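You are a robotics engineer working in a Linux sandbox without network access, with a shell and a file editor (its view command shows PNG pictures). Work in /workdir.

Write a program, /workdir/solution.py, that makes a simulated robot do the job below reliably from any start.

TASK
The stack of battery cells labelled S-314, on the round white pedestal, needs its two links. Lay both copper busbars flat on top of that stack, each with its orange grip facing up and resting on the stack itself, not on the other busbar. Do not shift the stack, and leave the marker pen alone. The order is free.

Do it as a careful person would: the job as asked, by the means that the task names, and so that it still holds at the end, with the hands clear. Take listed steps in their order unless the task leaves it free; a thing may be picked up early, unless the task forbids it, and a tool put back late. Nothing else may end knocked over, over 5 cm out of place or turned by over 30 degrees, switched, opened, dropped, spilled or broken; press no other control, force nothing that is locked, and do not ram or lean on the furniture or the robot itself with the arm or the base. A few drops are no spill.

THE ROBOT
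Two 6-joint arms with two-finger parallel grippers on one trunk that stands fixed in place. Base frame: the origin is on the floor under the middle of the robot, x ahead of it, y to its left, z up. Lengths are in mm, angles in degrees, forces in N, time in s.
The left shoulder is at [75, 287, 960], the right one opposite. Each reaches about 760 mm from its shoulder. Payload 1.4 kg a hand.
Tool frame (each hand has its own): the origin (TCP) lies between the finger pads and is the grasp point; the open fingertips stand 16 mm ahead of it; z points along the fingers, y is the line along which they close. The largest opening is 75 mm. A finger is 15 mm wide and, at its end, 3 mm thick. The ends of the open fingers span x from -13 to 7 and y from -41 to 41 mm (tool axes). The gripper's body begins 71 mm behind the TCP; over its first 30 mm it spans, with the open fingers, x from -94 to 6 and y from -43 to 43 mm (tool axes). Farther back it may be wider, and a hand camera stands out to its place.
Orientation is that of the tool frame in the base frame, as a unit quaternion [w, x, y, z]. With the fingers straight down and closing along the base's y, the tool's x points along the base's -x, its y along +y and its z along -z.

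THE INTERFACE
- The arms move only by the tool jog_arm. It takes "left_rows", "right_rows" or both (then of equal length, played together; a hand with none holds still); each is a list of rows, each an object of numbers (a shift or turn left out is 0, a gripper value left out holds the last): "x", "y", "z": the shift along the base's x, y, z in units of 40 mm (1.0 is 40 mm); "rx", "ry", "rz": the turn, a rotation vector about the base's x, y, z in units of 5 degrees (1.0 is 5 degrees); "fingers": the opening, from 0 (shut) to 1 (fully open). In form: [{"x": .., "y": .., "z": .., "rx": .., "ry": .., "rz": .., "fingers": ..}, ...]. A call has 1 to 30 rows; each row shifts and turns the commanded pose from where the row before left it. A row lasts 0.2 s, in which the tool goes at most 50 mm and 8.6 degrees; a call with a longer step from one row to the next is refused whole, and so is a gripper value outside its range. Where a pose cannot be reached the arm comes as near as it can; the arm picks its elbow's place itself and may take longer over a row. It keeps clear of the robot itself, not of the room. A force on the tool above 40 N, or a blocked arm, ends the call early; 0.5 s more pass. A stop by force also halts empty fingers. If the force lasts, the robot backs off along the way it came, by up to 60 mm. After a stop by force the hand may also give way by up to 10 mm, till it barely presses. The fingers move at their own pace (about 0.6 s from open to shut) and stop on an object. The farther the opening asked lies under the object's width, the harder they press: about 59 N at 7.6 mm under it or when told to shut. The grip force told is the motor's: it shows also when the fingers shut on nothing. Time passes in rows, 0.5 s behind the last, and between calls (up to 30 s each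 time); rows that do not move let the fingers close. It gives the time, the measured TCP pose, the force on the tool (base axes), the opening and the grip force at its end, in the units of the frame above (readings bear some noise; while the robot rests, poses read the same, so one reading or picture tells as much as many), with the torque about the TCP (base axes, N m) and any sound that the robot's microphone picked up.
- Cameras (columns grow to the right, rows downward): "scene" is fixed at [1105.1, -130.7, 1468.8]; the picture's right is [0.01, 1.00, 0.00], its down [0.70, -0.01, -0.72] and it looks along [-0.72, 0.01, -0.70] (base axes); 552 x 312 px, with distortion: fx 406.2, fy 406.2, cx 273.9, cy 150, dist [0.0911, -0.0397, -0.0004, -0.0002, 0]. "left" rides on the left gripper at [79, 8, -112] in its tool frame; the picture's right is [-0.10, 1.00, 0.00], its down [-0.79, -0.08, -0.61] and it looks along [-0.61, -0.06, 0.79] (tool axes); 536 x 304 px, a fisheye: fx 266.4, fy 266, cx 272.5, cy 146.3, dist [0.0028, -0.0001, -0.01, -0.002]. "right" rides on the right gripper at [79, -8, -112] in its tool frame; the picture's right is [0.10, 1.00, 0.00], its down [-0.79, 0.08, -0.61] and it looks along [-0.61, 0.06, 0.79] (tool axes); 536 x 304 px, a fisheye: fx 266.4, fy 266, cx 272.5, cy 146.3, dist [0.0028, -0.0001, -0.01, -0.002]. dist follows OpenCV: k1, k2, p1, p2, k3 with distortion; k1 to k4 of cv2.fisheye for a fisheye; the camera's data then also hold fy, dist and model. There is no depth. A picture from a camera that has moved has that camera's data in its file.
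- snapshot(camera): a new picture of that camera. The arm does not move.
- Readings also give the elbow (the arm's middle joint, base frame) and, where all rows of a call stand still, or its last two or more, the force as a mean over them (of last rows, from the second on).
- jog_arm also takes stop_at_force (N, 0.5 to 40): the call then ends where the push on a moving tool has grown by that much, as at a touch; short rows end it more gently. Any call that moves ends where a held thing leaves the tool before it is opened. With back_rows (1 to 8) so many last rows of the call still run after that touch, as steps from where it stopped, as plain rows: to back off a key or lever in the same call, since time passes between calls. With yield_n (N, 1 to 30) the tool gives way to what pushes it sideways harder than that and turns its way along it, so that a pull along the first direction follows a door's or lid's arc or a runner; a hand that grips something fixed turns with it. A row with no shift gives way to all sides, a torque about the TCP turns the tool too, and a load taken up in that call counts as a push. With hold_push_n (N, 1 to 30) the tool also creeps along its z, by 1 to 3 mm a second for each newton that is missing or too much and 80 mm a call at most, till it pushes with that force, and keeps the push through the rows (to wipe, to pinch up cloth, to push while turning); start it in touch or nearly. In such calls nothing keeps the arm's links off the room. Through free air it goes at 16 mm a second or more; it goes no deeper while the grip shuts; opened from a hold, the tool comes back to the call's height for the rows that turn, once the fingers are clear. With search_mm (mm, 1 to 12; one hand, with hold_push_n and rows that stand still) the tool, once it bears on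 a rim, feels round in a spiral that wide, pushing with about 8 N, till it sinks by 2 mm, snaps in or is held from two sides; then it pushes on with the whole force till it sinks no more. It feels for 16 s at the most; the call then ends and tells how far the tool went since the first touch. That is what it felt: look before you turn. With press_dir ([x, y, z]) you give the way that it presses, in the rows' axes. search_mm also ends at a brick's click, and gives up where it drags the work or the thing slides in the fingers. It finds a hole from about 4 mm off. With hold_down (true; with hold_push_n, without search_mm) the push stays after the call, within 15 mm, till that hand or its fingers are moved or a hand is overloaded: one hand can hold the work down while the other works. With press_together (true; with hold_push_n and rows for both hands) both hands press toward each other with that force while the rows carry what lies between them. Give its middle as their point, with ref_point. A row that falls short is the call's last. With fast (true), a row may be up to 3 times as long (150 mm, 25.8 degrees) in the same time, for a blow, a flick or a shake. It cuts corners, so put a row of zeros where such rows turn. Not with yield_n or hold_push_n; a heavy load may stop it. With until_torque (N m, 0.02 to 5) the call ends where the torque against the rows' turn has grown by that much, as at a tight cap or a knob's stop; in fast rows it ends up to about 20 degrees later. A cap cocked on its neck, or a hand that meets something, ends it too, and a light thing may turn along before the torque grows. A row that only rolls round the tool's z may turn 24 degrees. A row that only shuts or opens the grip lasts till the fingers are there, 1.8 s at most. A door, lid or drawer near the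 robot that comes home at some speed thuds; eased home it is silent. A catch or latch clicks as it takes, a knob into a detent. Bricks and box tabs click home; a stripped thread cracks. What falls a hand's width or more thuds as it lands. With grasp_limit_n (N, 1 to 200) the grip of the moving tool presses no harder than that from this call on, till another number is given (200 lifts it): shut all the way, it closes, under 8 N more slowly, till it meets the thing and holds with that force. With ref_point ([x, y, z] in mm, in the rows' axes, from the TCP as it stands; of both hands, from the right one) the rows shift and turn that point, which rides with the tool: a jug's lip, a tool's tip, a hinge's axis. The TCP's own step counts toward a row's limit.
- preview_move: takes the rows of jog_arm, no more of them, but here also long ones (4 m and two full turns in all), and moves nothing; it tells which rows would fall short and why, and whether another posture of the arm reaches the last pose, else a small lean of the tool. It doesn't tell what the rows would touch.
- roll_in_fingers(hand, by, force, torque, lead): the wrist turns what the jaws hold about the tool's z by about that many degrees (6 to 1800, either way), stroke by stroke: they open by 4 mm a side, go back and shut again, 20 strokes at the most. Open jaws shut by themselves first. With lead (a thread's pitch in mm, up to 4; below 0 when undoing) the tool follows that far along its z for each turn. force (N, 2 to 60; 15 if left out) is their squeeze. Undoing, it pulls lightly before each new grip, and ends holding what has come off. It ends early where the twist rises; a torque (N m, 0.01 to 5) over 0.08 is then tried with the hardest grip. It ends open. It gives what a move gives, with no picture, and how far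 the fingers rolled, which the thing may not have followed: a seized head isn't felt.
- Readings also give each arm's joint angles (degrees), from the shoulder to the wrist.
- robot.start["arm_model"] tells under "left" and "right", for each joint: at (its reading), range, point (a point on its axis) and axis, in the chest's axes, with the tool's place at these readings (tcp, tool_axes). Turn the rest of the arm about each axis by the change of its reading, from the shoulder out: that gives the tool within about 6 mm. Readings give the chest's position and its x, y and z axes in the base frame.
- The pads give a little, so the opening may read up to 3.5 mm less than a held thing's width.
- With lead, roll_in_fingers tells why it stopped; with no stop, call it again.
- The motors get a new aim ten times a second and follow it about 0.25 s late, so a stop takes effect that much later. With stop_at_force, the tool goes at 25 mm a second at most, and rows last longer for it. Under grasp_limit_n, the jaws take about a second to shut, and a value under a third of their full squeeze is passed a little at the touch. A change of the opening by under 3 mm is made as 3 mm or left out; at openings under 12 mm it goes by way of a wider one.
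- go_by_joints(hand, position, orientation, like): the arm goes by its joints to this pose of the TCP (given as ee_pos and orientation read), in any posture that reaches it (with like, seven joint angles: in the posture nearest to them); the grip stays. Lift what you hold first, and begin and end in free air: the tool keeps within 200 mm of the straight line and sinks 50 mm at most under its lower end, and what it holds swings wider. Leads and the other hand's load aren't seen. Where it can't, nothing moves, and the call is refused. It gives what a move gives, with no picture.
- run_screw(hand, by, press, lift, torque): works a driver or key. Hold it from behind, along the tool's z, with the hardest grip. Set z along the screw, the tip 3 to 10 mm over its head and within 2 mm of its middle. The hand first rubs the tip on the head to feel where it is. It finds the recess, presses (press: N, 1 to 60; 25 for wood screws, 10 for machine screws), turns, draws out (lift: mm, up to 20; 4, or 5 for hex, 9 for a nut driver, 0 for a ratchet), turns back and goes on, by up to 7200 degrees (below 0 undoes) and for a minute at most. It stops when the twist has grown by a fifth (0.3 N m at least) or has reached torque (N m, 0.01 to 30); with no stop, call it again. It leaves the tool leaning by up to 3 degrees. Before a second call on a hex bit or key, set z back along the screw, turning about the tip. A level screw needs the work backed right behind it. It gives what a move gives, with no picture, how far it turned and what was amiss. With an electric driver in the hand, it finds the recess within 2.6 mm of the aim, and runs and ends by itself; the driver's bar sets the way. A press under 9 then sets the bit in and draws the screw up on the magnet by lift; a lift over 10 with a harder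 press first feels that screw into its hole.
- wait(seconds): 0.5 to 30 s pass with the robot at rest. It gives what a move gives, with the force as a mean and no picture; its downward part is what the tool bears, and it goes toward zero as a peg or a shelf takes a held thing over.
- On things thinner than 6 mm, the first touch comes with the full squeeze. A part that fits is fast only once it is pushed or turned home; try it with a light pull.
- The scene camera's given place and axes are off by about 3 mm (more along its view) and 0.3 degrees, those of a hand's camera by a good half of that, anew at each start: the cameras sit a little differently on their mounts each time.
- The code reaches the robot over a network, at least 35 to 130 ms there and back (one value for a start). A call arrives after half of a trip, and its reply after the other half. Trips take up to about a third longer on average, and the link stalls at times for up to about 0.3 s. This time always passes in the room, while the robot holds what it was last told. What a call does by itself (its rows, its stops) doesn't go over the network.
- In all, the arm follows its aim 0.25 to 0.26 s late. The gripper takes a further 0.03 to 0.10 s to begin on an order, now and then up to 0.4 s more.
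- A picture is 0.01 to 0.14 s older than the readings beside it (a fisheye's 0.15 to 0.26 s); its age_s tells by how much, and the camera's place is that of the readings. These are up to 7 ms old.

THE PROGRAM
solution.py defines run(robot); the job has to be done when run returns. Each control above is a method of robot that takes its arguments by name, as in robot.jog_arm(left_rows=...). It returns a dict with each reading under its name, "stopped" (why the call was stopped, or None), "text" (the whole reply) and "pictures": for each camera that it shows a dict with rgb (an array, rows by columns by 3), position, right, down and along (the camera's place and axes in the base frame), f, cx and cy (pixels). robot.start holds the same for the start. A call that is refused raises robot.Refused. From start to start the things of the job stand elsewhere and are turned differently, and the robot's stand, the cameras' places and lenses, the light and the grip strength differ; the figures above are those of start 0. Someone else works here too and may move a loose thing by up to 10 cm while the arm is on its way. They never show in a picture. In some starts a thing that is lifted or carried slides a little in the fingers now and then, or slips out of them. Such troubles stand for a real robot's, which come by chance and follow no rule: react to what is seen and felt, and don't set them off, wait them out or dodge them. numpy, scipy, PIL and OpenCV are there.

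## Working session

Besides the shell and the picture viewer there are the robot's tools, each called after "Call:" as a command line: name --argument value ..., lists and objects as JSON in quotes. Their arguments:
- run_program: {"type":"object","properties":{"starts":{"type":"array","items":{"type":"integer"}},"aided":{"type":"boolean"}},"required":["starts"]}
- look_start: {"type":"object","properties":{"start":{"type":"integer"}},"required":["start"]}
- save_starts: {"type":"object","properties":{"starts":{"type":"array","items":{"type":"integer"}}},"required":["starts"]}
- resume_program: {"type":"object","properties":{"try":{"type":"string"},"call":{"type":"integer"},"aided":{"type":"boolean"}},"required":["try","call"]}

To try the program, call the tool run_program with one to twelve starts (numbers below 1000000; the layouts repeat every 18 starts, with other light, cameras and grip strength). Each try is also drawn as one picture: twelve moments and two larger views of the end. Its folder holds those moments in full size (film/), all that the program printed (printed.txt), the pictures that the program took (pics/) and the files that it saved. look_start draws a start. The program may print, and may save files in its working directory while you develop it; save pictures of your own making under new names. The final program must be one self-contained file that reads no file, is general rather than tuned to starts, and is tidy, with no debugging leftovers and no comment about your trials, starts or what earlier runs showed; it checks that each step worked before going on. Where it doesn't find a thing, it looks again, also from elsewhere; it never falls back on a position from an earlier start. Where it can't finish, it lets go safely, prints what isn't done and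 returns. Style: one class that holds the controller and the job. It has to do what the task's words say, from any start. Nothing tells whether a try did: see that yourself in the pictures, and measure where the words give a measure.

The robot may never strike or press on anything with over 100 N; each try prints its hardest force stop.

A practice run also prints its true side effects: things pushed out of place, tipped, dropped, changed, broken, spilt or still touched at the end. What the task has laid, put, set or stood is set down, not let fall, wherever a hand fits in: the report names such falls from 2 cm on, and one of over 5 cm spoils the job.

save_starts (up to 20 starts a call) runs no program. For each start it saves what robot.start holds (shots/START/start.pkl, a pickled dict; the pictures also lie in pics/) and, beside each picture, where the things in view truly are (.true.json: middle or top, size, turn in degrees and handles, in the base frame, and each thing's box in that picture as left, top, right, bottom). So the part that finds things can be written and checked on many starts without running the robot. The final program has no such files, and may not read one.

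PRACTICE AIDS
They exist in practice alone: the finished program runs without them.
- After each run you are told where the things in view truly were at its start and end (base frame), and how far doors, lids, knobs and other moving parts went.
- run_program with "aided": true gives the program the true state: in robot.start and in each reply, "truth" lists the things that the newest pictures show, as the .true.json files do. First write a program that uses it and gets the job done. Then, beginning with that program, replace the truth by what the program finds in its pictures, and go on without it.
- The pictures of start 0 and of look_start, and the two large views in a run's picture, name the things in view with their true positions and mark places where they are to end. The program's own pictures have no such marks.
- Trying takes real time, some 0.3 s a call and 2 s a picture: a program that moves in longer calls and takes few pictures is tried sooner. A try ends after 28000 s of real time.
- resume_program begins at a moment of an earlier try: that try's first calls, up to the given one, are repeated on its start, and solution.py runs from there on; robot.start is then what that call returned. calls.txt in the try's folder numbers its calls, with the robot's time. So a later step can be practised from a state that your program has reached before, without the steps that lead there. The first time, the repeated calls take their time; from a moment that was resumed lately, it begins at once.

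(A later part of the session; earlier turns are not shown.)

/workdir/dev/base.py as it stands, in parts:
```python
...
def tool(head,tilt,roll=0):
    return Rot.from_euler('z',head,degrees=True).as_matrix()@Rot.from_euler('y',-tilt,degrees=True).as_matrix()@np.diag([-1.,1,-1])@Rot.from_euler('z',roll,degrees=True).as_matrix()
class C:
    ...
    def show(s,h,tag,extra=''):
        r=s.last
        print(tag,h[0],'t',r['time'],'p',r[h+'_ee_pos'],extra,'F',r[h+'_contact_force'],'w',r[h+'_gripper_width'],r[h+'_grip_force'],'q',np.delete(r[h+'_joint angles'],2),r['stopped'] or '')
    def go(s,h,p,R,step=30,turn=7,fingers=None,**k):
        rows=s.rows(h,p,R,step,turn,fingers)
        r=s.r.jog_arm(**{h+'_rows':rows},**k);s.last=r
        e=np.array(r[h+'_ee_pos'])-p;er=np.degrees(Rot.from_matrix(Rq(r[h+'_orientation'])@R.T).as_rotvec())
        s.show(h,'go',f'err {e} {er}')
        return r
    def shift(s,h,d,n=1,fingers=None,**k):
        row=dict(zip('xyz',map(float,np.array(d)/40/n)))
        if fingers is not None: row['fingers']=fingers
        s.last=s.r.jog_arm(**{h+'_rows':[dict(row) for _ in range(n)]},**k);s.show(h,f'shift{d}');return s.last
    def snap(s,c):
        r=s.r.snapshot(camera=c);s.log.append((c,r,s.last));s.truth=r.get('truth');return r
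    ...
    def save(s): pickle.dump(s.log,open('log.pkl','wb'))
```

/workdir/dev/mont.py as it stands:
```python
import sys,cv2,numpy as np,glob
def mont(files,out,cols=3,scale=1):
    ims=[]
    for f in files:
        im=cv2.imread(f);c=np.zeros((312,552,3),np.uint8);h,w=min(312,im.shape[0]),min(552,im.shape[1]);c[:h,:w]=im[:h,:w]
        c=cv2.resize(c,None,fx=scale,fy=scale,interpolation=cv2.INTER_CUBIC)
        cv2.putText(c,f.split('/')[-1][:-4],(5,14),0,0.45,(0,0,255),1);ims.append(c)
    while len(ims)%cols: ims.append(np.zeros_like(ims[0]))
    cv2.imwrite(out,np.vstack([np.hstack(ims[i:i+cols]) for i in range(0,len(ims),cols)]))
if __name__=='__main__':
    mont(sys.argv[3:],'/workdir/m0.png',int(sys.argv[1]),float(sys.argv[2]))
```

Call:
save_starts --starts '[18,19,20,21,22,23,24,25,26,27,28,29,30,31,32,33,34,35]'

```text
shots/18: start.pkl, pics/000_scene.true.json, pics/000_right.true.json, pics/000_left.true.json
shots/19: start.pkl, pics/000_scene.true.json, pics/000_right.true.json, pics/000_left.true.json
shots/20: start.pkl, pics/000_scene.true.json, pics/000_right.true.json, pics/000_left.true.json
shots/21: start.pkl, pics/000_scene.true.json, pics/000_right.true.json, pics/000_left.true.json
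shots/22: start.pkl, pics/000_scene.true.json, pics/000_right.true.json, pics/000_left.true.json
shots/23: start.pkl, pics/000_scene.true.json, pics/000_right.true.json, pics/000_left.true.json
shots/24: start.pkl, pics/000_scene.true.json, pics/000_right.true.json, pics/000_left.true.json
shots/25: start.pkl, pics/000_scene.true.json, pics/000_right.true.json, pics/000_left.true.json
shots/26: start.pkl, pics/000_scene.true.json, pics/000_right.true.json, pics/000_left.true.json
shots/27: start.pkl, pics/000_scene.true.json, pics/000_right.true.json, pics/000_left.true.json
shots/28: start.pkl, pics/000_scene.true.json, pics/000_right.true.json, pics/000_left.true.json
shots/29: start.pkl, pics/000_scene.true.json, pics/000_right.true.json, pics/000_left.true.json
shots/30: start.pkl, pics/000_scene.true.json, pics/000_right.true.json, pics/000_left.true.json
shots/31: start.pkl, pics/000_scene.true.json, pics/000_right.true.json, pics/000_left.true.json
shots/32: start.pkl, pics/000_scene.true.json, pics/000_right.true.json, pics/000_left.true.json
shots/33: start.pkl, pics/000_scene.true.json, pics/000_right.true.json, pics/000_left.true.json
shots/34: start.pkl, pics/000_scene.true.json, pics/000_right.true.json, pics/000_left.true.json
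shots/35: start.pkl, pics/000_scene.true.json, pics/000_right.true.json, pics/000_left.true.json
```

```bash
cd /workdir; grep -v "^  truth" runs/003_start15/printed.txt | cut -c1-230 | grep -v -E "^(left|right|chest)" | head -48; cd runs/003_start15/pics; python3 /workdir/dev/mont.py 3 1.1 $(ls *.png | tail -n +4 | head -15)
```

```text
[{'name': 'copper busbar', 'centre': [509.0, -71.0, 777.0], 'size': [90.0, 25.0, 14.0], 'yaw': -100.0, 'tilt': 0, 'foot_top_z': [770.0, 784.0]}, {'name': 'cell stack', 'centre': [678.0, -141.0, 818.0], 'size': [150.0, 120.0, 96.0]
go r t 2.2 p [458.5, -89.0, 915.8] err [-20.5  -8.   18.8] [ 0.3 -1.  -2.8] F [4.5, 3.2, 2.9] w 75.0 0.0 q [27.  58.2 32.3 88.5 90.2  9.7] 
go r t 3.0 p [460.3, -89.7, 913.6] err [-18.7  -8.7  16.6] [ 0.4 -1.1 -2.1] F [0.2, 0.8, 2.4] w 75.0 0.1 q [26.9 58.4 32.5 88.  90.2  9. ] 
go r t 4.4 p [498.6, -77.3, 833.0] err [-0.4  3.7 -4. ] [-0.   0.6 -0.1] F [8.5, 4.3, 0.4] w 75.0 0.0 q [26.5 68.5 30.9 76.2 90.4  6.5] 
go r t 5.6 p [496.5, -82.7, 827.6] err [-2.5 -1.7 -9.4] [-0.5  1.   0.2] F [11.8, 5.6, -0.1] w 75.0 0.1 q [26.1 66.8 35.6 73.7 90.5  5.9] 
go r t 8.1 p [512.4, -74.6, 827.6] err [ 3.4 -3.6  0.6] [ 0.2  0.2 -0.2] F [9.7, 5.3, 0.1] w 75.0 0.0 q [ 26.4  57.6  52.7  60.6  77.8 -52.4] 
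go r t 8.9 p [509.7, -73.1, 827.0] err [ 0.7 -2.1  0. ] [ 0.1  0.3 -0.1] F [7.8, 3.8, -0.9] w 75.0 0.1 q [ 26.7  57.3  53.5  60.3  77.8 -52.3] 
go r t 11.7 p [554.0, -149.2, 913.0] err [-14.   21.8 -15. ] [-0.2  0.1 12. ] F [1.4, 0.1, -0.4] w 75.0 0.1 q [17.  66.6 15.9 82.8 87.6 -9.8] 
go r t 12.5 p [558.1, -154.4, 925.4] err [-9.9 16.6 -2.6] [ 0.2 -1.8  9.3] F [-3.7, -1.1, 0.3] w 75.0 0.0 q [16.3 64.6 17.1 81.8 88.  -7.7] 
go r t 13.7 p [588.5, -160.0, 943.8] err [ 0.5  1.  -4.2] [ 0.2  0.6 -0.1] F [-10.4, -2.5, -3.9] w 75.0 0.1 q [14.7 48.5 46.2 55.8 89.6 -0.1] 
go r t 14.5 p [582.9, -162.6, 936.2] err [ -5.1  -1.6 -11.8] [-0.4  1.9 -0.2] F [-6.6, -1.3, -4.1] w 75.0 0.1 q [14.7 48.2 48.1 55.7 89.8 -0.2] 
go r t 15.8 p [632.4, -143.7, 919.0] err [ 4.4 -2.7  1. ] [-0.1 -0.3 -0.4] F [-0.7, -0.4, -0.9] w 75.0 0.0 q [15.4 44.  66.8 23.9 90.6  0.4] 
go r t 16.6 p [628.2, -140.8, 919.5] err [0.2 0.2 1.5] [-0.2 -0.3  0.1] F [7.2, 2.1, 0.5] w 75.0 0.0 q [15.9 43.1 68.2 23.4 90.8  0.4] 
go r t 18.8 p [451.9, -60.0, 932.4] err [0.9 0.8 2.4] [-0.1 -0.6  0.3] F [-0.9, -2.3, -1.5] w 75.0 0.1 q [ 39.   22.   94.9  32.  120.6  40. ] 
go r t 20.2 p [450.3, -61.2, 857.6] err [-0.7 -0.4 10.1] [ 0.3 -0.6 -0.3] F [-4.0, -3.5, 0.4] w 75.0 0.0 q [ 39.   27.3 105.3  16.3 120.6  40.7] 
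go r t 20.9 p [450.5, -61.4, 845.9] err [-0.5 -0.6 -1.6] [-0.2 -0.1 -0.3] F [-0.8, 0.0, 1.8] w 75.0 0.1 q [ 39.   29.  105.2  15.4 120.7  40.7] 
go r t 21.8 p [467.0, -65.3, 823.2] err [-3.8 -1.  -2. ] [-0.2  0.7 -0.2] F [-5.3, -4.2, 1.7] w 75.0 0.0 q [ 36.9  33.7 103.5  12.  119.1  38.8] 
go r t 22.6 p [472.0, -62.2, 826.2] err [1.2 2.1 1. ] [ 0.4 -0.4 -0. ] F [-4.1, -2.5, 0.5] w 75.0 0.0 q [ 36.9  33.7 103.2  10.9 119.1  38.4] 
go r t 23.5 p [483.1, -67.7, 809.7] err [-0.9 -1.1 -0.6] [-0.4  0.3 -0.2] F [-3.4, -2.2, 1.0] w 75.0 0.0 q [ 35.5  37.2 101.4   9.6 118.8  37.3] 
go r t 24.3 p [486.2, -64.8, 811.7] err [2.2 1.8 1.4] [ 0.1 -0.5  0.5] F [-3.2, -1.0, 1.3] w 75.0 0.0 q [ 35.5  37.2 101.3   8.6 118.4  36.6] 
go r t 25.2 p [504.3, -70.5, 803.2] err [ 0.6 -0.4  0.2] [ 0.  -0.1 -0.3] F [-5.3, -3.7, 0.7] w 75.0 0.2 q [ 33.6  40.6  97.6   8.8 117.7  35.6] 
shift[0, 0, -3] r t 26.1 p [503.8, -70.3, 800.5]  F [-3.2, -2.8, 0.6] w 75.0 0.0 q [ 33.7  40.9  97.6   8.6 117.7  35.6] 
shift[0, 0, -3] r t 26.9 p [504.8, -70.1, 798.4]  F [-2.6, -1.1, 2.7] w 75.0 0.0 q [ 33.6  41.3  97.6   8.  117.7  35.6] 
shift[0, 0, -3] r t 27.7 p [505.6, -69.5, 795.9]  F [-4.4, -1.7, 1.4] w 75.0 0.1 q [ 33.6  41.7  97.6   7.6 117.7  35.6] 
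shift[0, 0, -3] r t 28.5 p [506.0, -69.2, 793.6]  F [-0.6, -0.4, 1.2] w 75.0 0.2 q [ 33.6  42.1  97.6   7.1 117.7  35.5] 
shift[0, 0, -3] r t 29.3 p [506.9, -68.8, 791.0]  F [-0.3, -0.6, 2.5] w 75.0 0.1 q [ 33.6  42.5  97.6   6.5 117.7  35.5] 
shift[0, 0, -3] r t 30.1 p [506.5, -68.8, 787.3]  F [-0.7, -0.7, 1.3] w 75.0 0.0 q [ 33.6  43.   97.6   6.2 117.7  35.5] 
shift[0, 0, -3] r t 30.9 p [507.7, -68.2, 785.1]  F [-0.7, 0.7, 2.0] w 75.0 0.0 q [ 33.6  43.4  97.6   5.5 117.7  35.5] 
shift[0, 0, -3] r t 31.6 p [507.2, -68.8, 782.2]  F [0.1, 0.4, 0.3] w 75.0 0.0 q [ 33.6  43.7  97.9   4.9 117.7  35.5] 
shift[0, 0, -3] r t 32.4 p [508.1, -68.2, 781.6]  F [-1.2, 0.5, 2.8] w 75.0 0.1 q [ 33.6  43.8  97.9   4.4 117.7  35.4] 
shift[0, 0, 0] r t 35.6 p [510.2, -68.0, 781.4]  F [-1.8, -0.9, 1.7] w 43.4 15.7 q [ 33.4  44.   97.8   4.  117.5  35.1] 
time: 35.6
shift[0, 0, 40] r t 37.0 p [501.4, -73.3, 801.9]  F [-0.7, -0.5, -1.9] w 40.6 0.1 q [ 33.4  40.6  97.2  10.3 117.4  35.2] 
shift[0, 0, 90] r t 38.9 p [502.0, -71.7, 806.6]  F [1.6, 1.6, -1.7] w 13.7 0.1 q [ 33.5  40.2  96.9  11.  117.2  35.2] stopped in row 1 (right hand): the held thing left the tool; the commanded pose is now the measured one
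go r t 41.0 p [663.6, -150.9, 914.0] err [0.6 0.1 7. ] [-0.1 -0.8 -0.5] F [-9.4, -0.9, -0.3] w 0.0 0.1 q [ 10.6  55.7  46.5  35.   72.7 -18.4] 
go r t 41.8 p [662.2, -151.1, 905.0] err [-0.8 -0.1 -2. ] [-0.1  0.5  0.1] F [-12.2, -2.3, -2.3] w 0.0 0.0 q [ 10.4  56.9  45.5  36.   72.1 -18.8] 
shift[0, 0, -3] r t 42.8 p [662.2, -151.5, 904.5]  F [-4.6, -1.0, 0.2] w 0.0 0.0 q [ 10.4  56.9  45.6  36.   72.2 -18.8] 
shift[0, 0, -3] r t 43.6 p [663.5, -151.2, 904.7]  F [-5.5, -0.3, 0.4] w 0.0 0.0 q [ 10.4  56.9  45.9  35.3  72.2 -18.8] 
shift[0, 0, -3] r t 44.4 p [663.1, -151.2, 901.4]  F [-1.1, 0.1, 2.0] w 0.0 0.1 q [ 10.4  56.8  46.7  34.6  72.2 -18.8] 
shift[0, 0, -3] r t 45.1 p [663.0, -151.1, 894.9]  F [-1.6, -0.8, 1.0] w 0.0 0.1 q [ 10.4  57.4  46.9  34.3  72.2 -18.8] 
shift[0, 0, -3] r t 45.9 p [662.5, -150.9, 891.3]  F [0.5, 1.0, 1.0] w 0.0 0.0 q [ 10.4  57.2  48.   33.3  72.2 -18.8] 
shift[0, 0, -3] r t 46.7 p [663.9, -151.1, 891.2]  F [-0.4, 1.0, 1.4] w 0.0 0.0 q [ 10.4  57.3  48.2  32.8  72.1 -18.8] 
shift[0, 0, -3] r t 47.5 p [662.1, -151.1, 886.3]  F [-0.2, -0.5, 1.3] w 0.0 0.1 q [ 10.4  57.1  49.4  32.   72.2 -18.8] 
shift[0, 0, -3] r t 48.3 p [663.1, -151.6, 884.6]  F [5.4, 1.5, 1.9] w 0.0 0.0 q [ 10.4  57.1  49.9  31.3  72.1 -18.8] 
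shift[0, 0, -3] r t 49.1 p [662.8, -150.7, 882.8]  F [-0.9, 0.4, 2.5] w 0.0 0.0 q [ 10.4  57.2  50.3  30.8  72.2 -18.8] 
shift[0, 0, -3] r t 49.9 p [663.1, -150.8, 880.0]  F [0.4, -0.6, 1.3] w 0.0 0.2 q [ 10.4  57.3  50.6  30.3  72.1 -18.8] 
shift[0, 0, -3] r t 50.7 p [663.1, -150.5, 876.5]  F [7.0, 0.8, 1.9] w 0.0 0.1 q [ 10.4  57.3  51.4  29.5  72.1 -18.8] 
shift[0, 0, -3] r t 51.4 p [662.9, -150.7, 871.8]  F [-0.9, 0.2, 0.7] w 0.0 0.1 q [ 10.4  57.8  51.4  29.4  72.1 -18.8] 
```

View /workdir/m0.png

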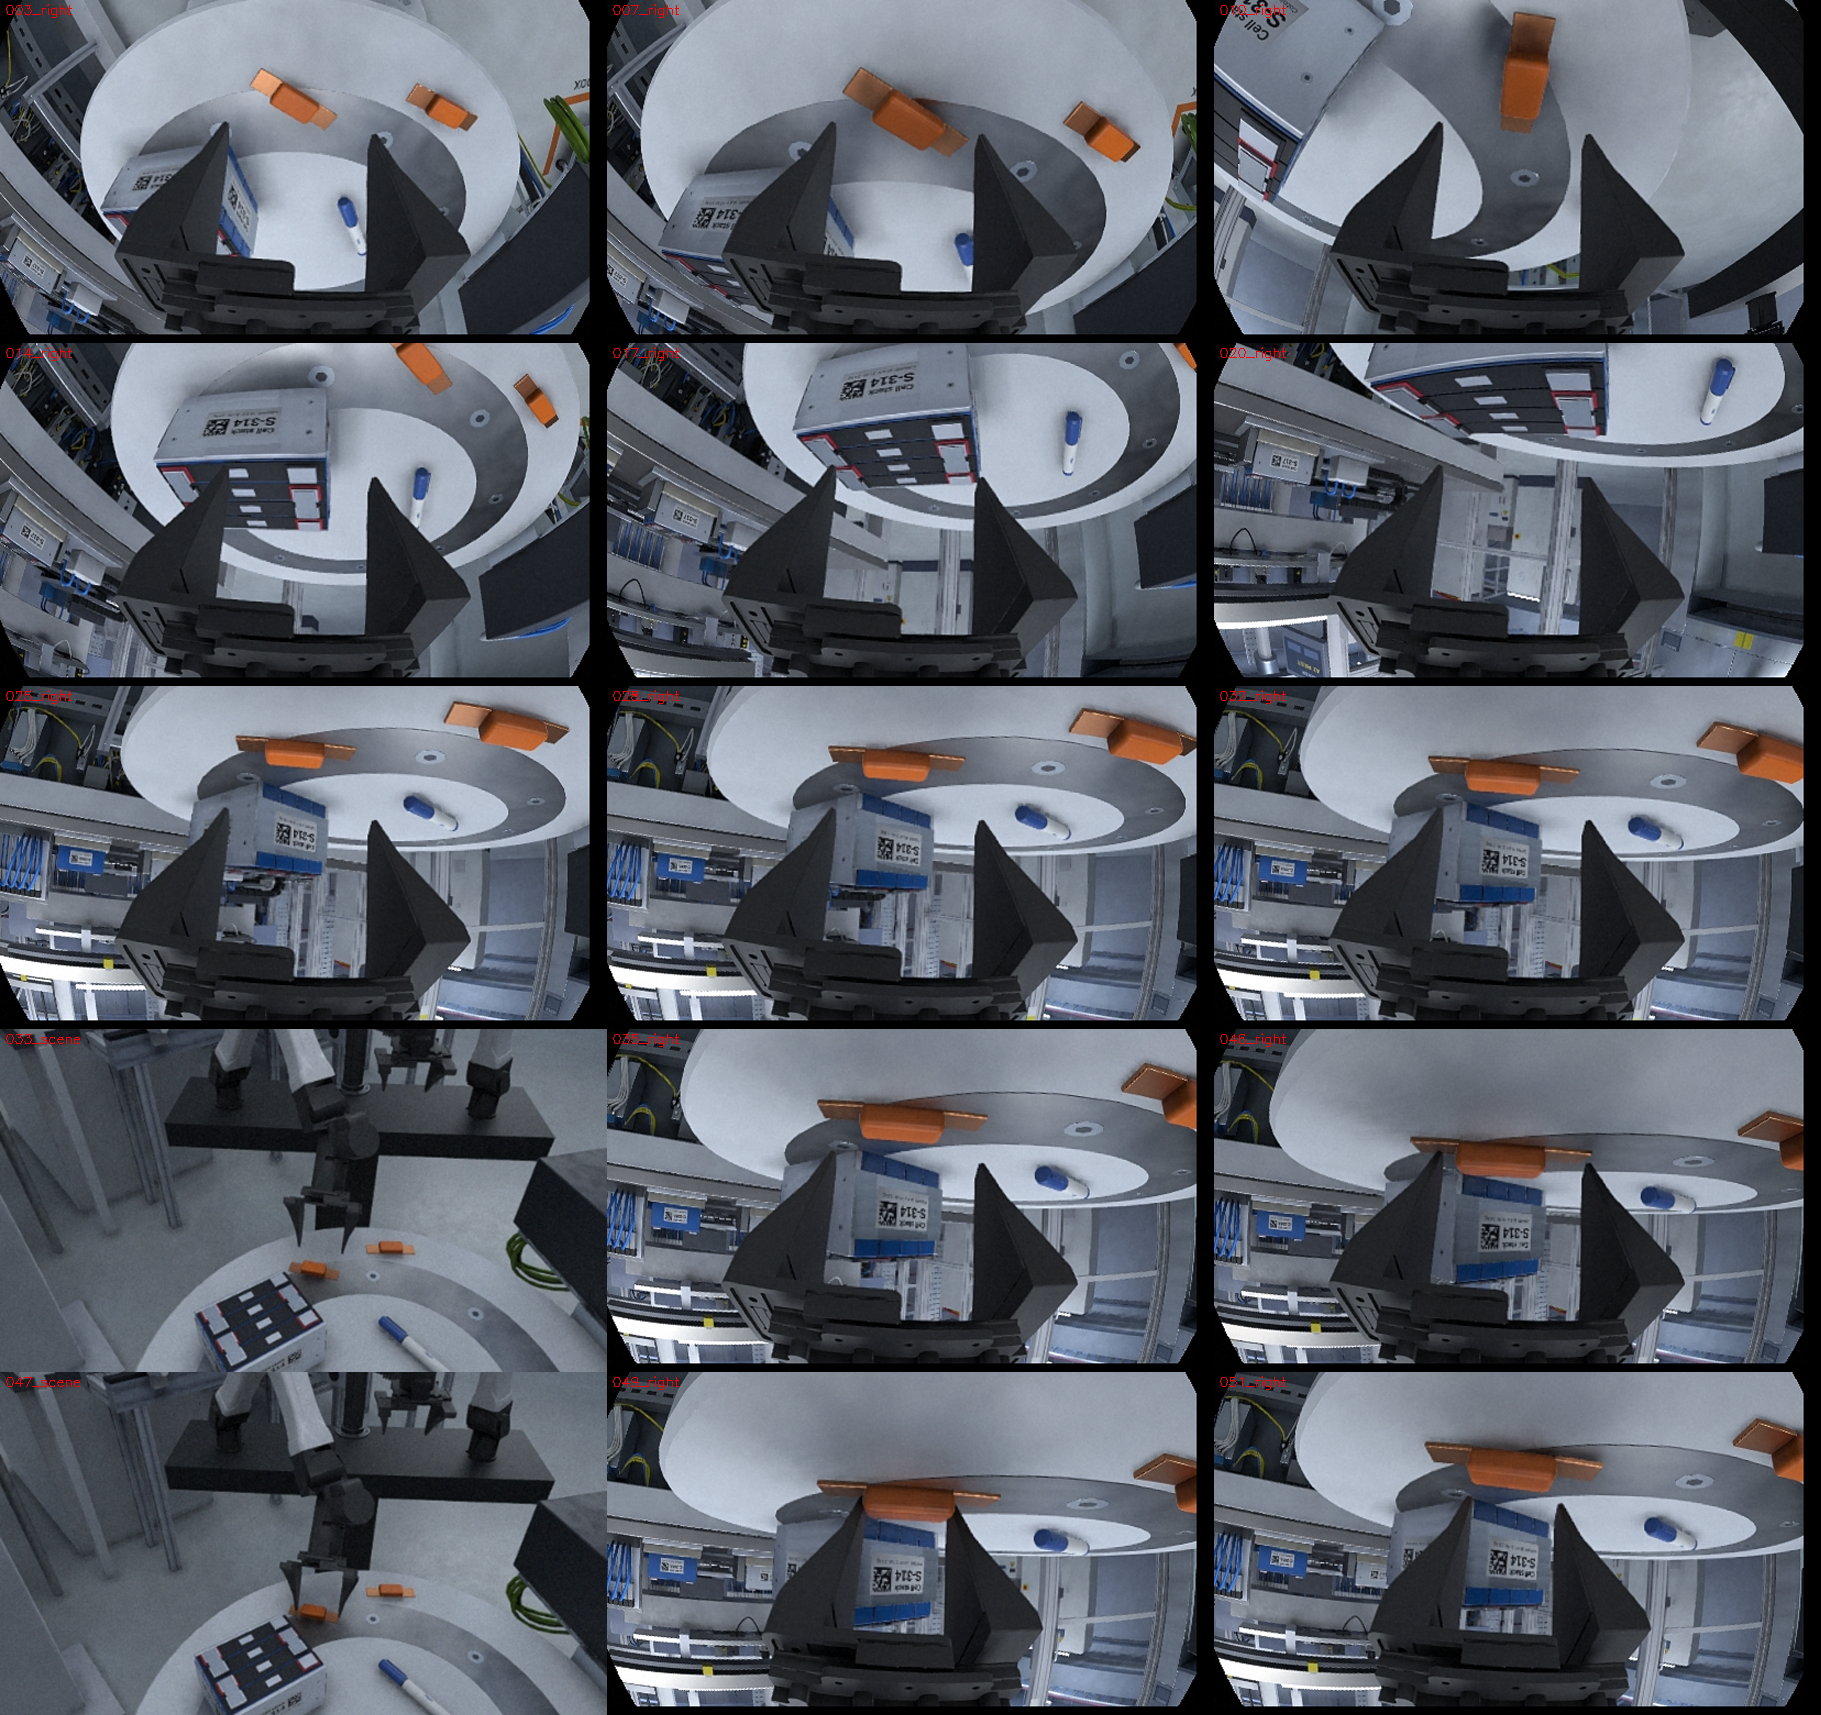

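```bash
cd /workdir; grep -n -A22 "t 35.6 p" runs/003_start15/printed.txt | cut -c1-200 | grep -v -E "(left|chest)"; grep "^  truth" runs/003_start15/printed.txt | head -4 | cut -c1-80; sed -n 44,54p runs/003_start15/calls.txt; cd runs/003_start15/pics; python3 -c "
import cv2,numpy as np
ims=[cv2.imread(f'{n:03d}_right.png')[40:160,160:380] for n in (46,49,51)]+[cv2.imread('007_right.png')[50:170,160:380],cv2.imread('010_right.png')[5:125,160:380],cv2.imread('032_right.png')[20:140,160:380]]
ims=[cv2.resize((255*(i/255.)**0.7).astype(np.uint8),None,fx=4,fy=4,interpolation=cv2.INTER_CUBIC) for i in ims]
cv2.imwrite('/workdir/m1.png',np.hstack([np.vstack(ims[:3]),np.vstack(ims[3:])]))"
```

```text
32:shift[0, 0, 0] r t 35.6 p [510.2, -68.0, 781.4]  F [-1.8, -0.9, 1.7] w 43.4 15.7 q [ 33.4  44.   97.8   4.  117.5  35.1] 
33-time: 35.6
43-right_ee_pos: [510.2, -68.0, 781.4]
44-right_orientation: [0.364, 0.084, 0.927, -0.027]
45-right_contact_force: [-1.8, -0.9, 1.7]
46-right_mean force: [-1.42, -0.45, 2.07]
47-right_ft_torque: [-0.12, 0.0, -0.01]
48-right_gripper_width: 43.4
49-right_grip_force: 15.7
50-right_joint angles: [33.4, 44.0, 0.0, 97.8, 4.0, 117.5, 35.1]
51-right_elbow: [230.2, -187.9, 1150.1]
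52-right joints allow a turn about the tool's z of: [80.0, -160.0]
  truth [('copp', [509.0, -71.0, 777.0], -100.0, 0, [770.0, 784.0]), ('cell', [6
  truth [('copp', [510.0, -63.0, 777.0], -99.0, 0, [770.0, 784.0]), ('cell', [67
  truth [('copp', [499.0, -73.0, 777.0], -97.0, 0, [770.0, 784.0]), ('cell', [67
  truth [('copp', [499.0, -73.0, 777.0], -97.0, 0, [770.0, 784.0]), ('cell', [67
44 35.7 s snapshot
45 37.0 s jog_arm
46 37.1 s snapshot
47 38.9 s jog_arm
48 39.0 s snapshot
49 41.0 s jog_arm
50 41.8 s jog_arm
51 41.9 s snapshot
52 42.0 s snapshot
53 42.8 s jog_arm
54 43.6 s jog_arm
```

View /workdir/m1.png

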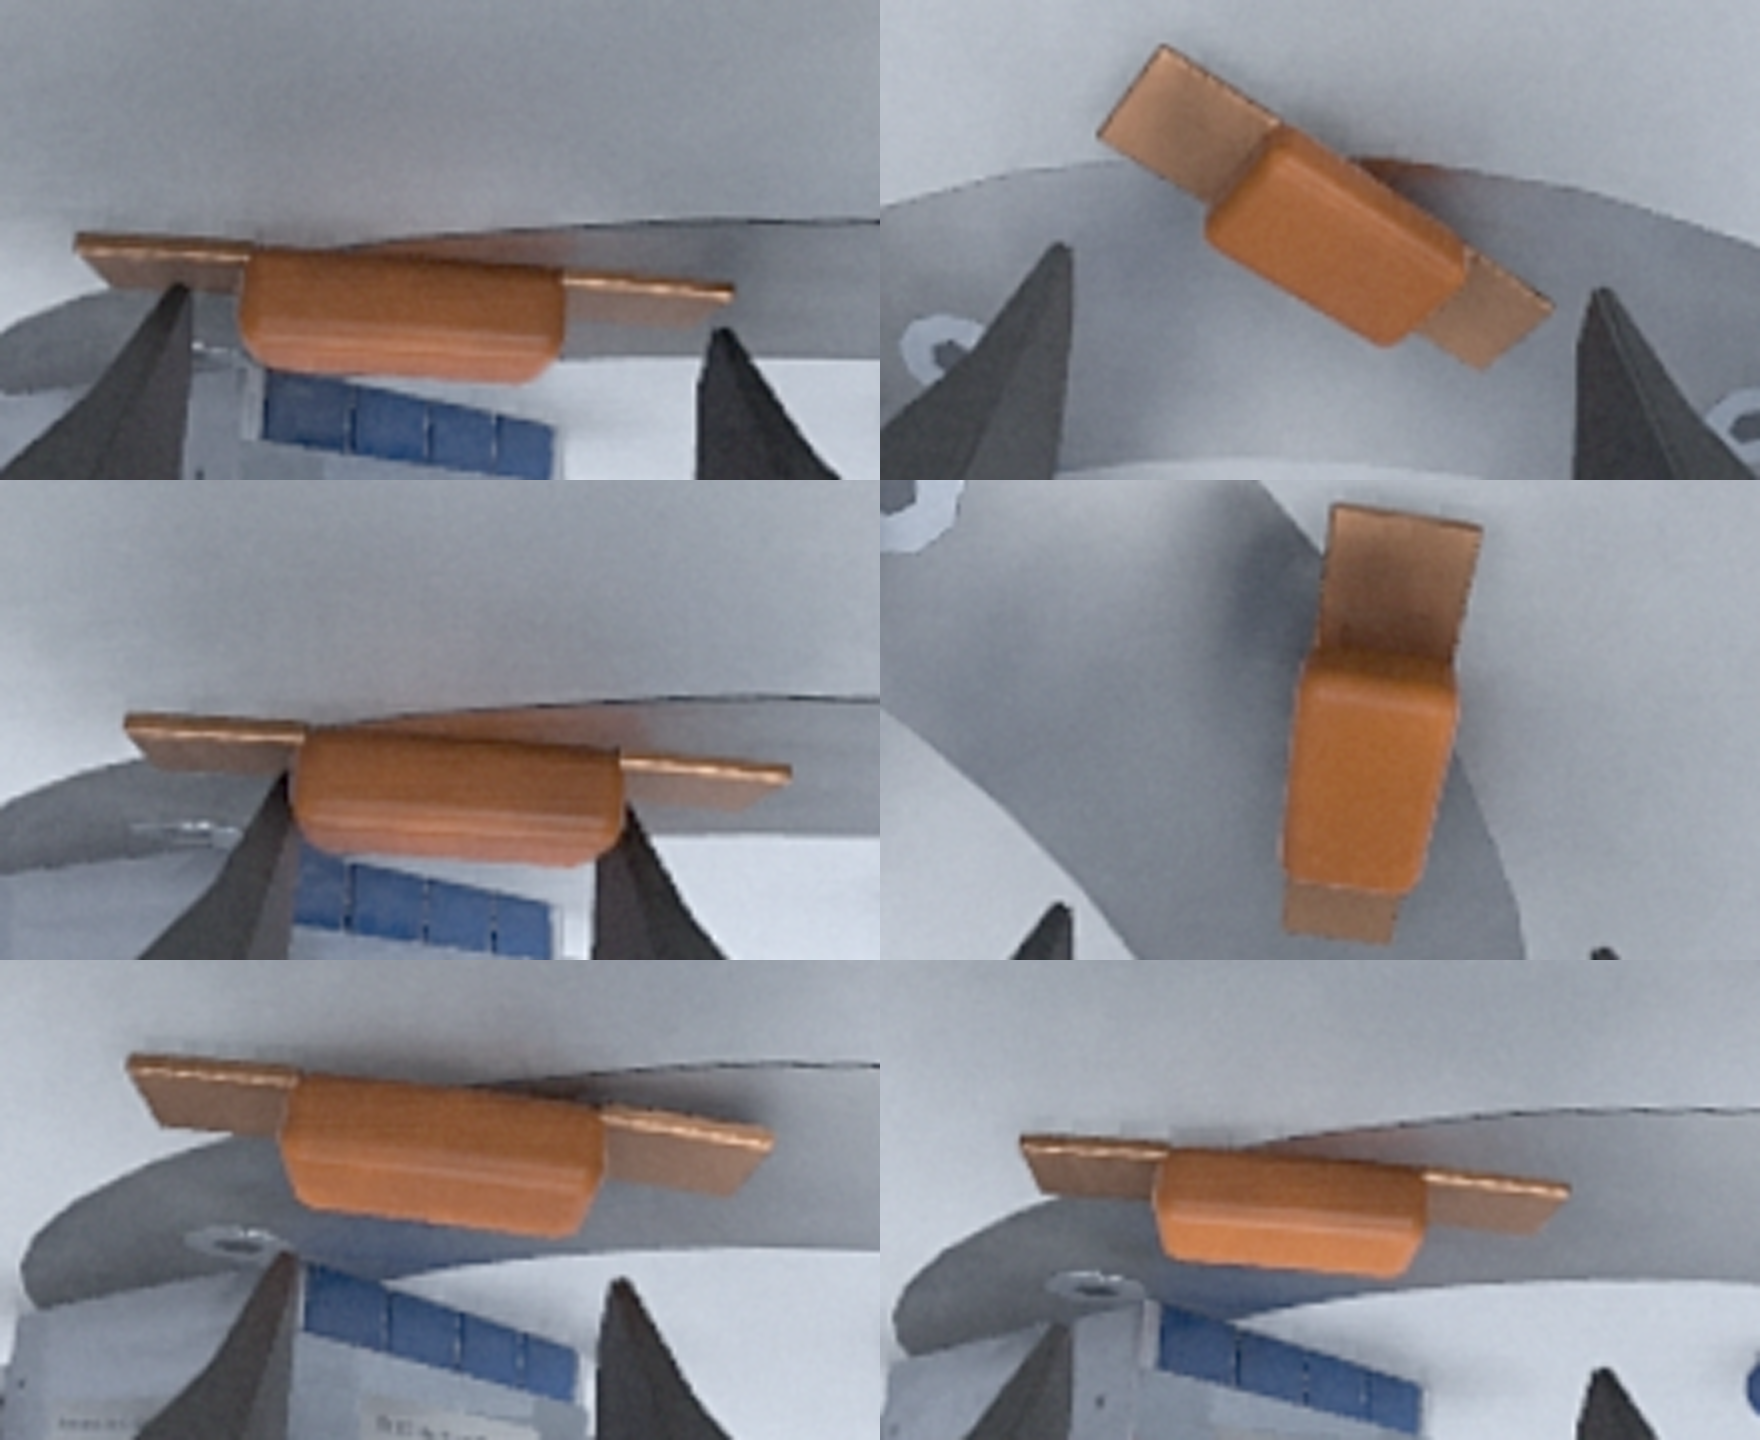

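```bash
cd /workdir/dev; cat > v0.py <<'E'
import numpy as np, cv2, pickle, json
from scipy.spatial.transform import Rotation as Rot
from scipy.optimize import least_squares
np.set_printoptions(precision=1,suppress=True,linewidth=160)
def Rq(q): return Rot.from_quat([q[1],q[2],q[3],q[0]]).as_matrix()
def rz(a): return Rot.from_euler('z',a,degrees=True).as_matrix()
class Cam:
    def __init__(s,p):
        s.rgb=np.asarray(p['rgb']);s.pos=np.array(p['position'],float)
        u,_,vt=np.linalg.svd(np.array([p['right'],p['down'],p['along']],float));s.R=u@vt
        s.K=np.array([[p['f'],0,p['cx']],[0,p.get('fy',p['f']),p['cy']],[0,0,1.]]);s.d=np.array(p.get('dist',[0]*5),float);s.fish=p.get('model')=='fisheye'
    def project(s,P):
        c=(np.asarray(P,float)-s.pos)@s.R.T;x,y,z=c[...,0],c[...,1],c[...,2];k=s.d
        if s.fish:
            r=np.hypot(x,y)+1e-9;t=np.arctan2(r,z);t2=t*t
            g=t*(1+t2*(k[0]+t2*(k[1]+t2*(k[2]+t2*k[3]))))/r;u,v=x*g,y*g
        else:
            x,y=x/z,y/z;r2=x*x+y*y;g=1+r2*(k[0]+r2*(k[1]+r2*k[4]))
            u=x*g+2*k[2]*x*y+k[3]*(r2+2*x*x);v=y*g+k[2]*(r2+2*y*y)+2*k[3]*x*y
        return np.stack([u*s.K[0,0]+s.K[0,2],v*s.K[1,1]+s.K[1,2]],-1)
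    def rays(s,px):
        px=np.asarray(px,float).reshape(-1,1,2)
        n=(cv2.fisheye.undistortPoints(px,s.K,s.d) if s.fish else cv2.undistortPoints(px,s.K,s.d)).reshape(-1,2)
        d=np.c_[n,np.ones(len(n))]@s.R;return d/np.linalg.norm(d,axis=1,keepdims=True)
    def plane(s,px,z):
        d=s.rays(px);return s.pos+d*((z-s.pos[2])/d[:,2])[:,None]
def box(l,w,z0,z1): return np.array([[a*l/2,b*w/2,z] for a in(-1,1) for b in(-1,1) for z in(z0,z1)])
def shapes(L=44,W=25,T=2.5,c=2.5):
    return box(90,25,0,T),np.vstack([box(L,W-c,0,14-c*.6),box(L-c,W,0,14-c*.6),box(L-2*c,W-2*c,0,14)])
def warmth(rgb):
    f=rgb.astype(np.float32)+6
    w=np.log(f[...,0]/f[...,2]);g=f.mean(2)
    return w-np.median(w[g>np.median(g)])
def cover(pts,q,soft):
    h=cv2.convexHull(pts.astype(np.float32),returnPoints=False)[:,0];a=pts[h];e=np.roll(a,-1,0)-a
    n=np.c_[e[:,1],-e[:,0]];n/=np.linalg.norm(n,axis=1,keepdims=True)+1e-9
    d=(q@n.T-(n*a).sum(1)).max(1)
    return .5-.5*np.tanh(d/soft)
def fit(cam,P,R,free,sh=None,softs=(4,1.5,.8),dbg=None):
    plate,grip=sh or shapes()
    w=warmth(cam.rgb);H,W=w.shape
    px=cam.project(P+box(120,55,-8,22)@R.T);x0,y0=np.maximum(px.min(0),0).astype(int);x1,y1=np.minimum(px.max(0),[W-1,H-1]).astype(int)
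    yy,xx=np.mgrid[y0:y1+1,x0:x1+1];xx=xx.ravel();yy=yy.ravel()
    ok=cam.rgb[yy,xx].max(1)>55;xx=xx[ok];yy=yy[ok]
    val=w[yy,xx];rays=cam.rays(np.c_[xx,yy])
    a=P-cam.pos;a/=np.linalg.norm(a);b=np.cross(a,cam.R[1]);b/=np.linalg.norm(b);V=np.array([b,np.cross(a,b),a])
    def flat(v): c=v@V.T;return c[:,:2]/c[:,2:]*cam.K[0,0]
    q=flat(rays)
    g=np.percentile(val,97)
    t1=np.clip((val/g-.08)/.2,0,1);t2=np.clip((val/g-.5)/.3,0,1)
    def pose(x):
        v=np.zeros(6);v[free]=x
        return P+v[:3],Rot.from_rotvec(np.radians(v[3:])).as_matrix()@R
    def res(x,soft):
        p,r=pose(x);c2=cover(flat(p+grip@r.T-cam.pos),q,soft);c1=np.maximum(c2,cover(flat(p+plate@r.T-cam.pos),q,soft))
        return np.r_[c1-t1,c2-t2]
    x=np.zeros(len(free))+.01
    for s in softs:
        o=least_squares(res,x,args=(s,),max_nfev=15,method='lm',diff_step=None);x=o.x
    p,r=pose(x)
    if dbg is not None:
        im=cv2.resize(cam.rgb[:,:,::-1],None,fx=4,fy=4,interpolation=cv2.INTER_CUBIC)
        for m in(plate,grip):
            cv2.polylines(im,[cv2.convexHull(((cam.project(p+m@r.T)+.5)*4).astype(np.int32))],True,(0,255,0))
        m=cv2.resize(np.clip(w/g*255,0,255).astype(np.uint8),None,fx=4,fy=4,interpolation=cv2.INTER_NEAREST)
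        dbg.append(np.hstack([im[y0*4:y1*4,x0*4:x1*4],cv2.cvtColor(m[y0*4:y1*4,x0*4:x1*4],8)]))
    return p,r,o.cost/max(1,t1.sum())
def tile(ims,out,W=1700):
    rows=[];cur=[];w=0
    for i in ims:
        i=i[:,:W]
        if w+i.shape[1]>W: rows.append(cur);cur=[];w=0
        cur.append(i);w+=i.shape[1]
    rows.append(cur);o=[]
    for r in rows:
        c=np.zeros((max(i.shape[0] for i in r),W,3),np.uint8);x=0
        for i in r: c[:i.shape[0],x:x+i.shape[1]]=i;x+=i.shape[1]
        o.append(c)
    cv2.imwrite(out,np.vstack(o))
if __name__=='__main__':
    log=pickle.load(open('../runs/003_start15/log.pkl','rb'));dbg=[]
    for i,(c,r,last) in enumerate(log[:15]):
        cam=Cam(r['pictures'][c]);t=r['truth'][0]
        if i in(3,4,5): continue
        P=np.array(t['centre'])-[0,0,7];R=rz(t['yaw'])
        p,rr,cost=fit(cam,P,R,[0,1,5] if c=='scene' else [0,1,2,3,4,5],dbg=dbg,softs=(10,4,1.5,.8) if c!='scene' else (3,1.5,.8))
        tp=np.array(last['right_ee_pos']);tR=Rq(last['right_orientation'])
        print(i,c,'err',p-P,np.degrees(Rot.from_matrix(rr@R.T).as_rotvec()),round(cost,3),'rel tcp',p-tp,'cam',(cam.pos-tp)@tR)
    tile([cv2.resize(d,None,fx=.6,fy=.6) for d in dbg],'../m0.png')
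E
python3 v0.py
```

```text
0 right err [ 0.  -3.4 -9.4] [ 4.1 13.5 -0.4] 0.055 rel tcp [  48.7   15.3 -153. ] cam [  79.3   -7.6 -110.4]
1 right err [ 7.1 -1.3 -7.9] [ 4.6 11.9  0.4] 0.042 rel tcp [ 19.6  10.4 -65.5] cam [  79.3   -7.7 -110.4]
2 right err [ -3.4   8.  -12.6] [ 5.8  2.4 -1.2] 0.032 rel tcp [ -4.1  10.1 -69.6] cam [  79.4   -7.6 -110.9]
6 right err [  7.7  -7.  -11.6] [1.5 6.4 0.5] 0.037 rel tcp [ 66.2 -16.6 -87.5] cam [  80.3   -7.5 -111.4]
7 right err [  8.3  -6.6 -10.7] [ 1.1  6.2 -0.1] 0.044 rel tcp [ 45.3 -15.4 -66.9] cam [  80.3   -8.  -111.2]
8 right err [ 9.1 -6.4 -9.7] [1.  5.6 0.1] 0.05 rel tcp [ 31.9 -12.6 -51.4] cam [  80.1   -7.6 -111.1]
9 scene err [-0.4 -0.   0. ] [ 0.  0. -0.] 0.039 rel tcp [ 22.4  -6.2 -41.7] cam [-835.1  113.   -47.7]
10 right err [ 9.6 -6.2 -8.6] [ 0.9  5.3 -0.4] 0.059 rel tcp [ 14.3  -6.7 -41.8] cam [  80.4   -7.6 -111.3]
11 right err [11.2 -6.3 -8.6] [ 0.7  4.6 -0.5] 0.069 rel tcp [ 12.1  -9.1 -20.2] cam [  80.4   -7.6 -111.2]
12 scene err [-0.1 -0.2  0. ] [0.  0.  0.4] 0.038 rel tcp [  0.8  -3.  -11.6] cam [-837.7  124.3  -82. ]
13 right err [10.8 -5.8 -8.4] [0.9 4.  0.4] 0.099 rel tcp [ 10.6  -0.8 -19.8] cam [  80.3   -7.8 -111.2]
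14 right err [10.  -4.5 -5.4] [ 3.   4.8 -0.1] 0.03 rel tcp [  7.6  -4.2 -37.3] cam [  80.1   -7.7 -111.3]
```

View /workdir/m0.png

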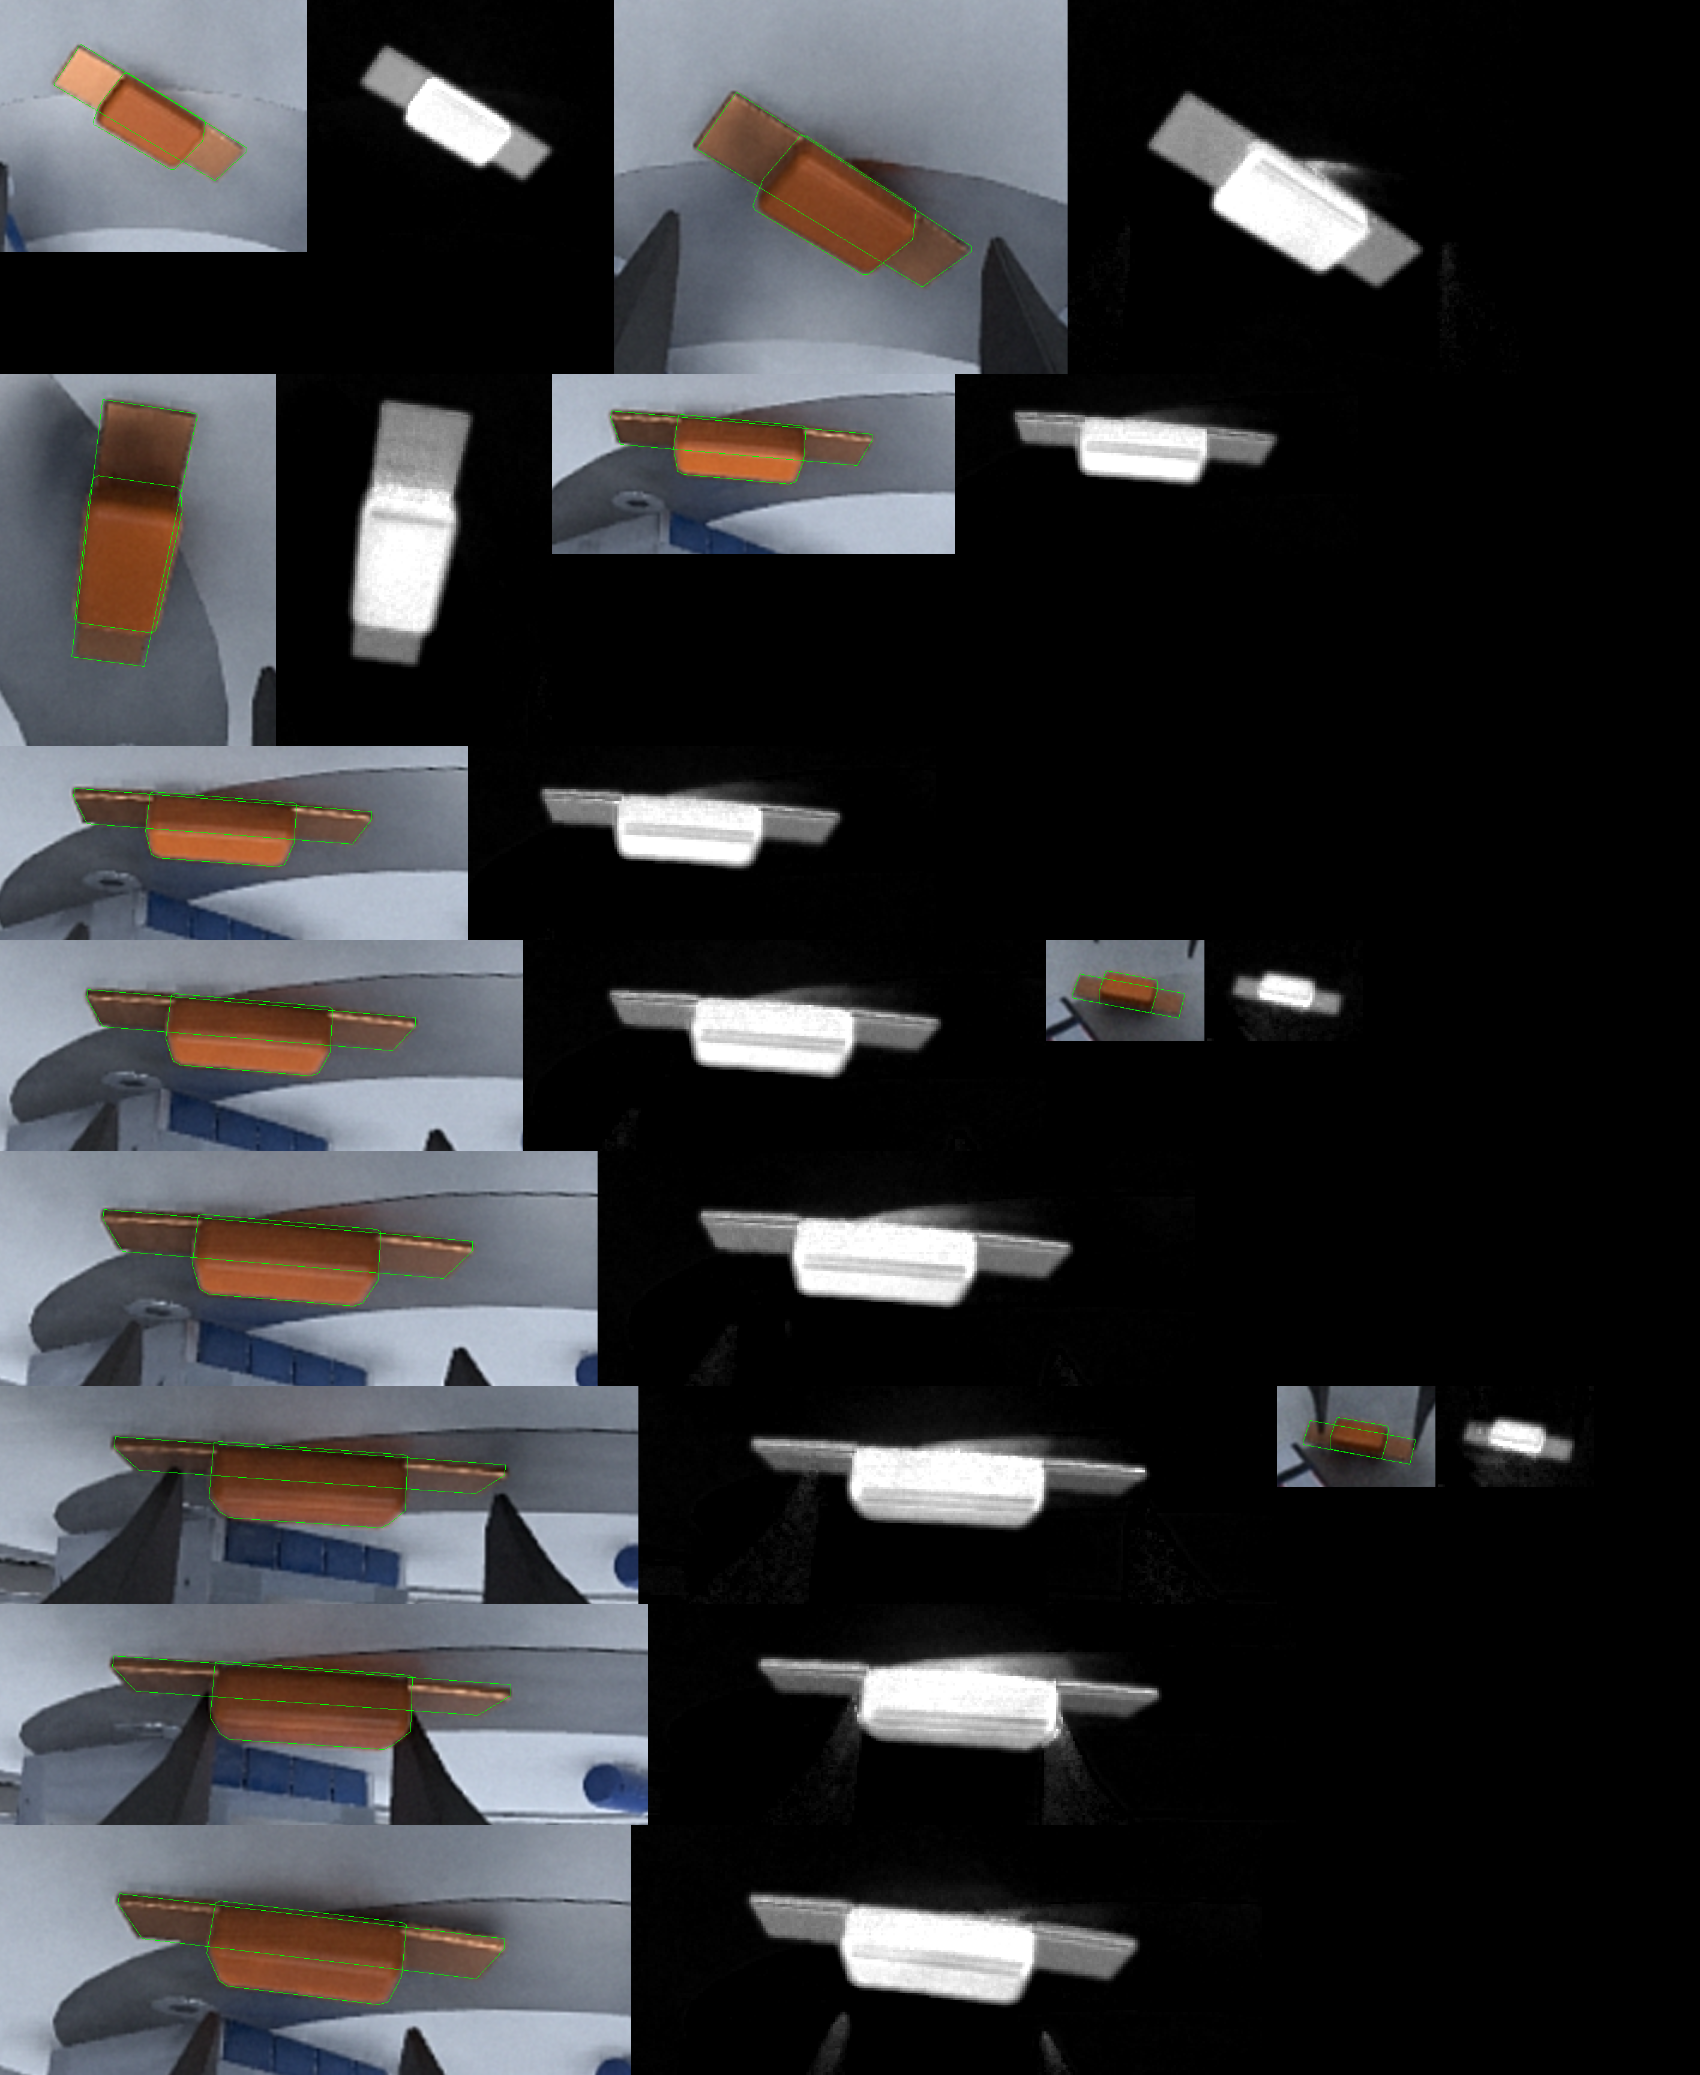

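```bash
cd /workdir; cat > dev/e3.py <<'E'
def run(robot):
    c=C(robot);h='right';c.show(h,'start')
    def pb():
        t=c.last['truth'][0];print('    bar',t['centre'],t['yaw'],t['tilt'],t['foot_top_z'])
    c.shift(h,[0,0,0],1,fingers=0);pb()
    for i in range(8):
        c.shift(h,[0,0,6],1);pb()
    c.snap(h)
    c.shift(h,[0,0,90],4);pb();c.snap(h)
    S=np.array([678,-141,818.])
    R=tool(36,45)
    p=np.array([S[0]-10,S[1]-0,864+10+25.])
    c.go(h,p+[0,0,20],R);c.go(h,p,R);c.snap(h);c.snap('scene');pb()
    for i in range(11):
        c.shift(h,[0,0,-4]);pb()
    c.snap(h)
    c.shift(h,[0,0,0],1,fingers=.8);c.snap('scene');pb()
    c.shift(h,[-30,-10,60],4);c.snap(h);pb()
    c.save()
E
cat dev/base.py dev/e3.py > solution.py; sed -n 38,43p runs/003_start15/calls.txt
```

```text
38 30.9 s jog_arm
39 31.6 s jog_arm
40 32.4 s jog_arm
41 32.5 s snapshot
42 32.6 s snapshot
43 35.6 s jog_arm
```

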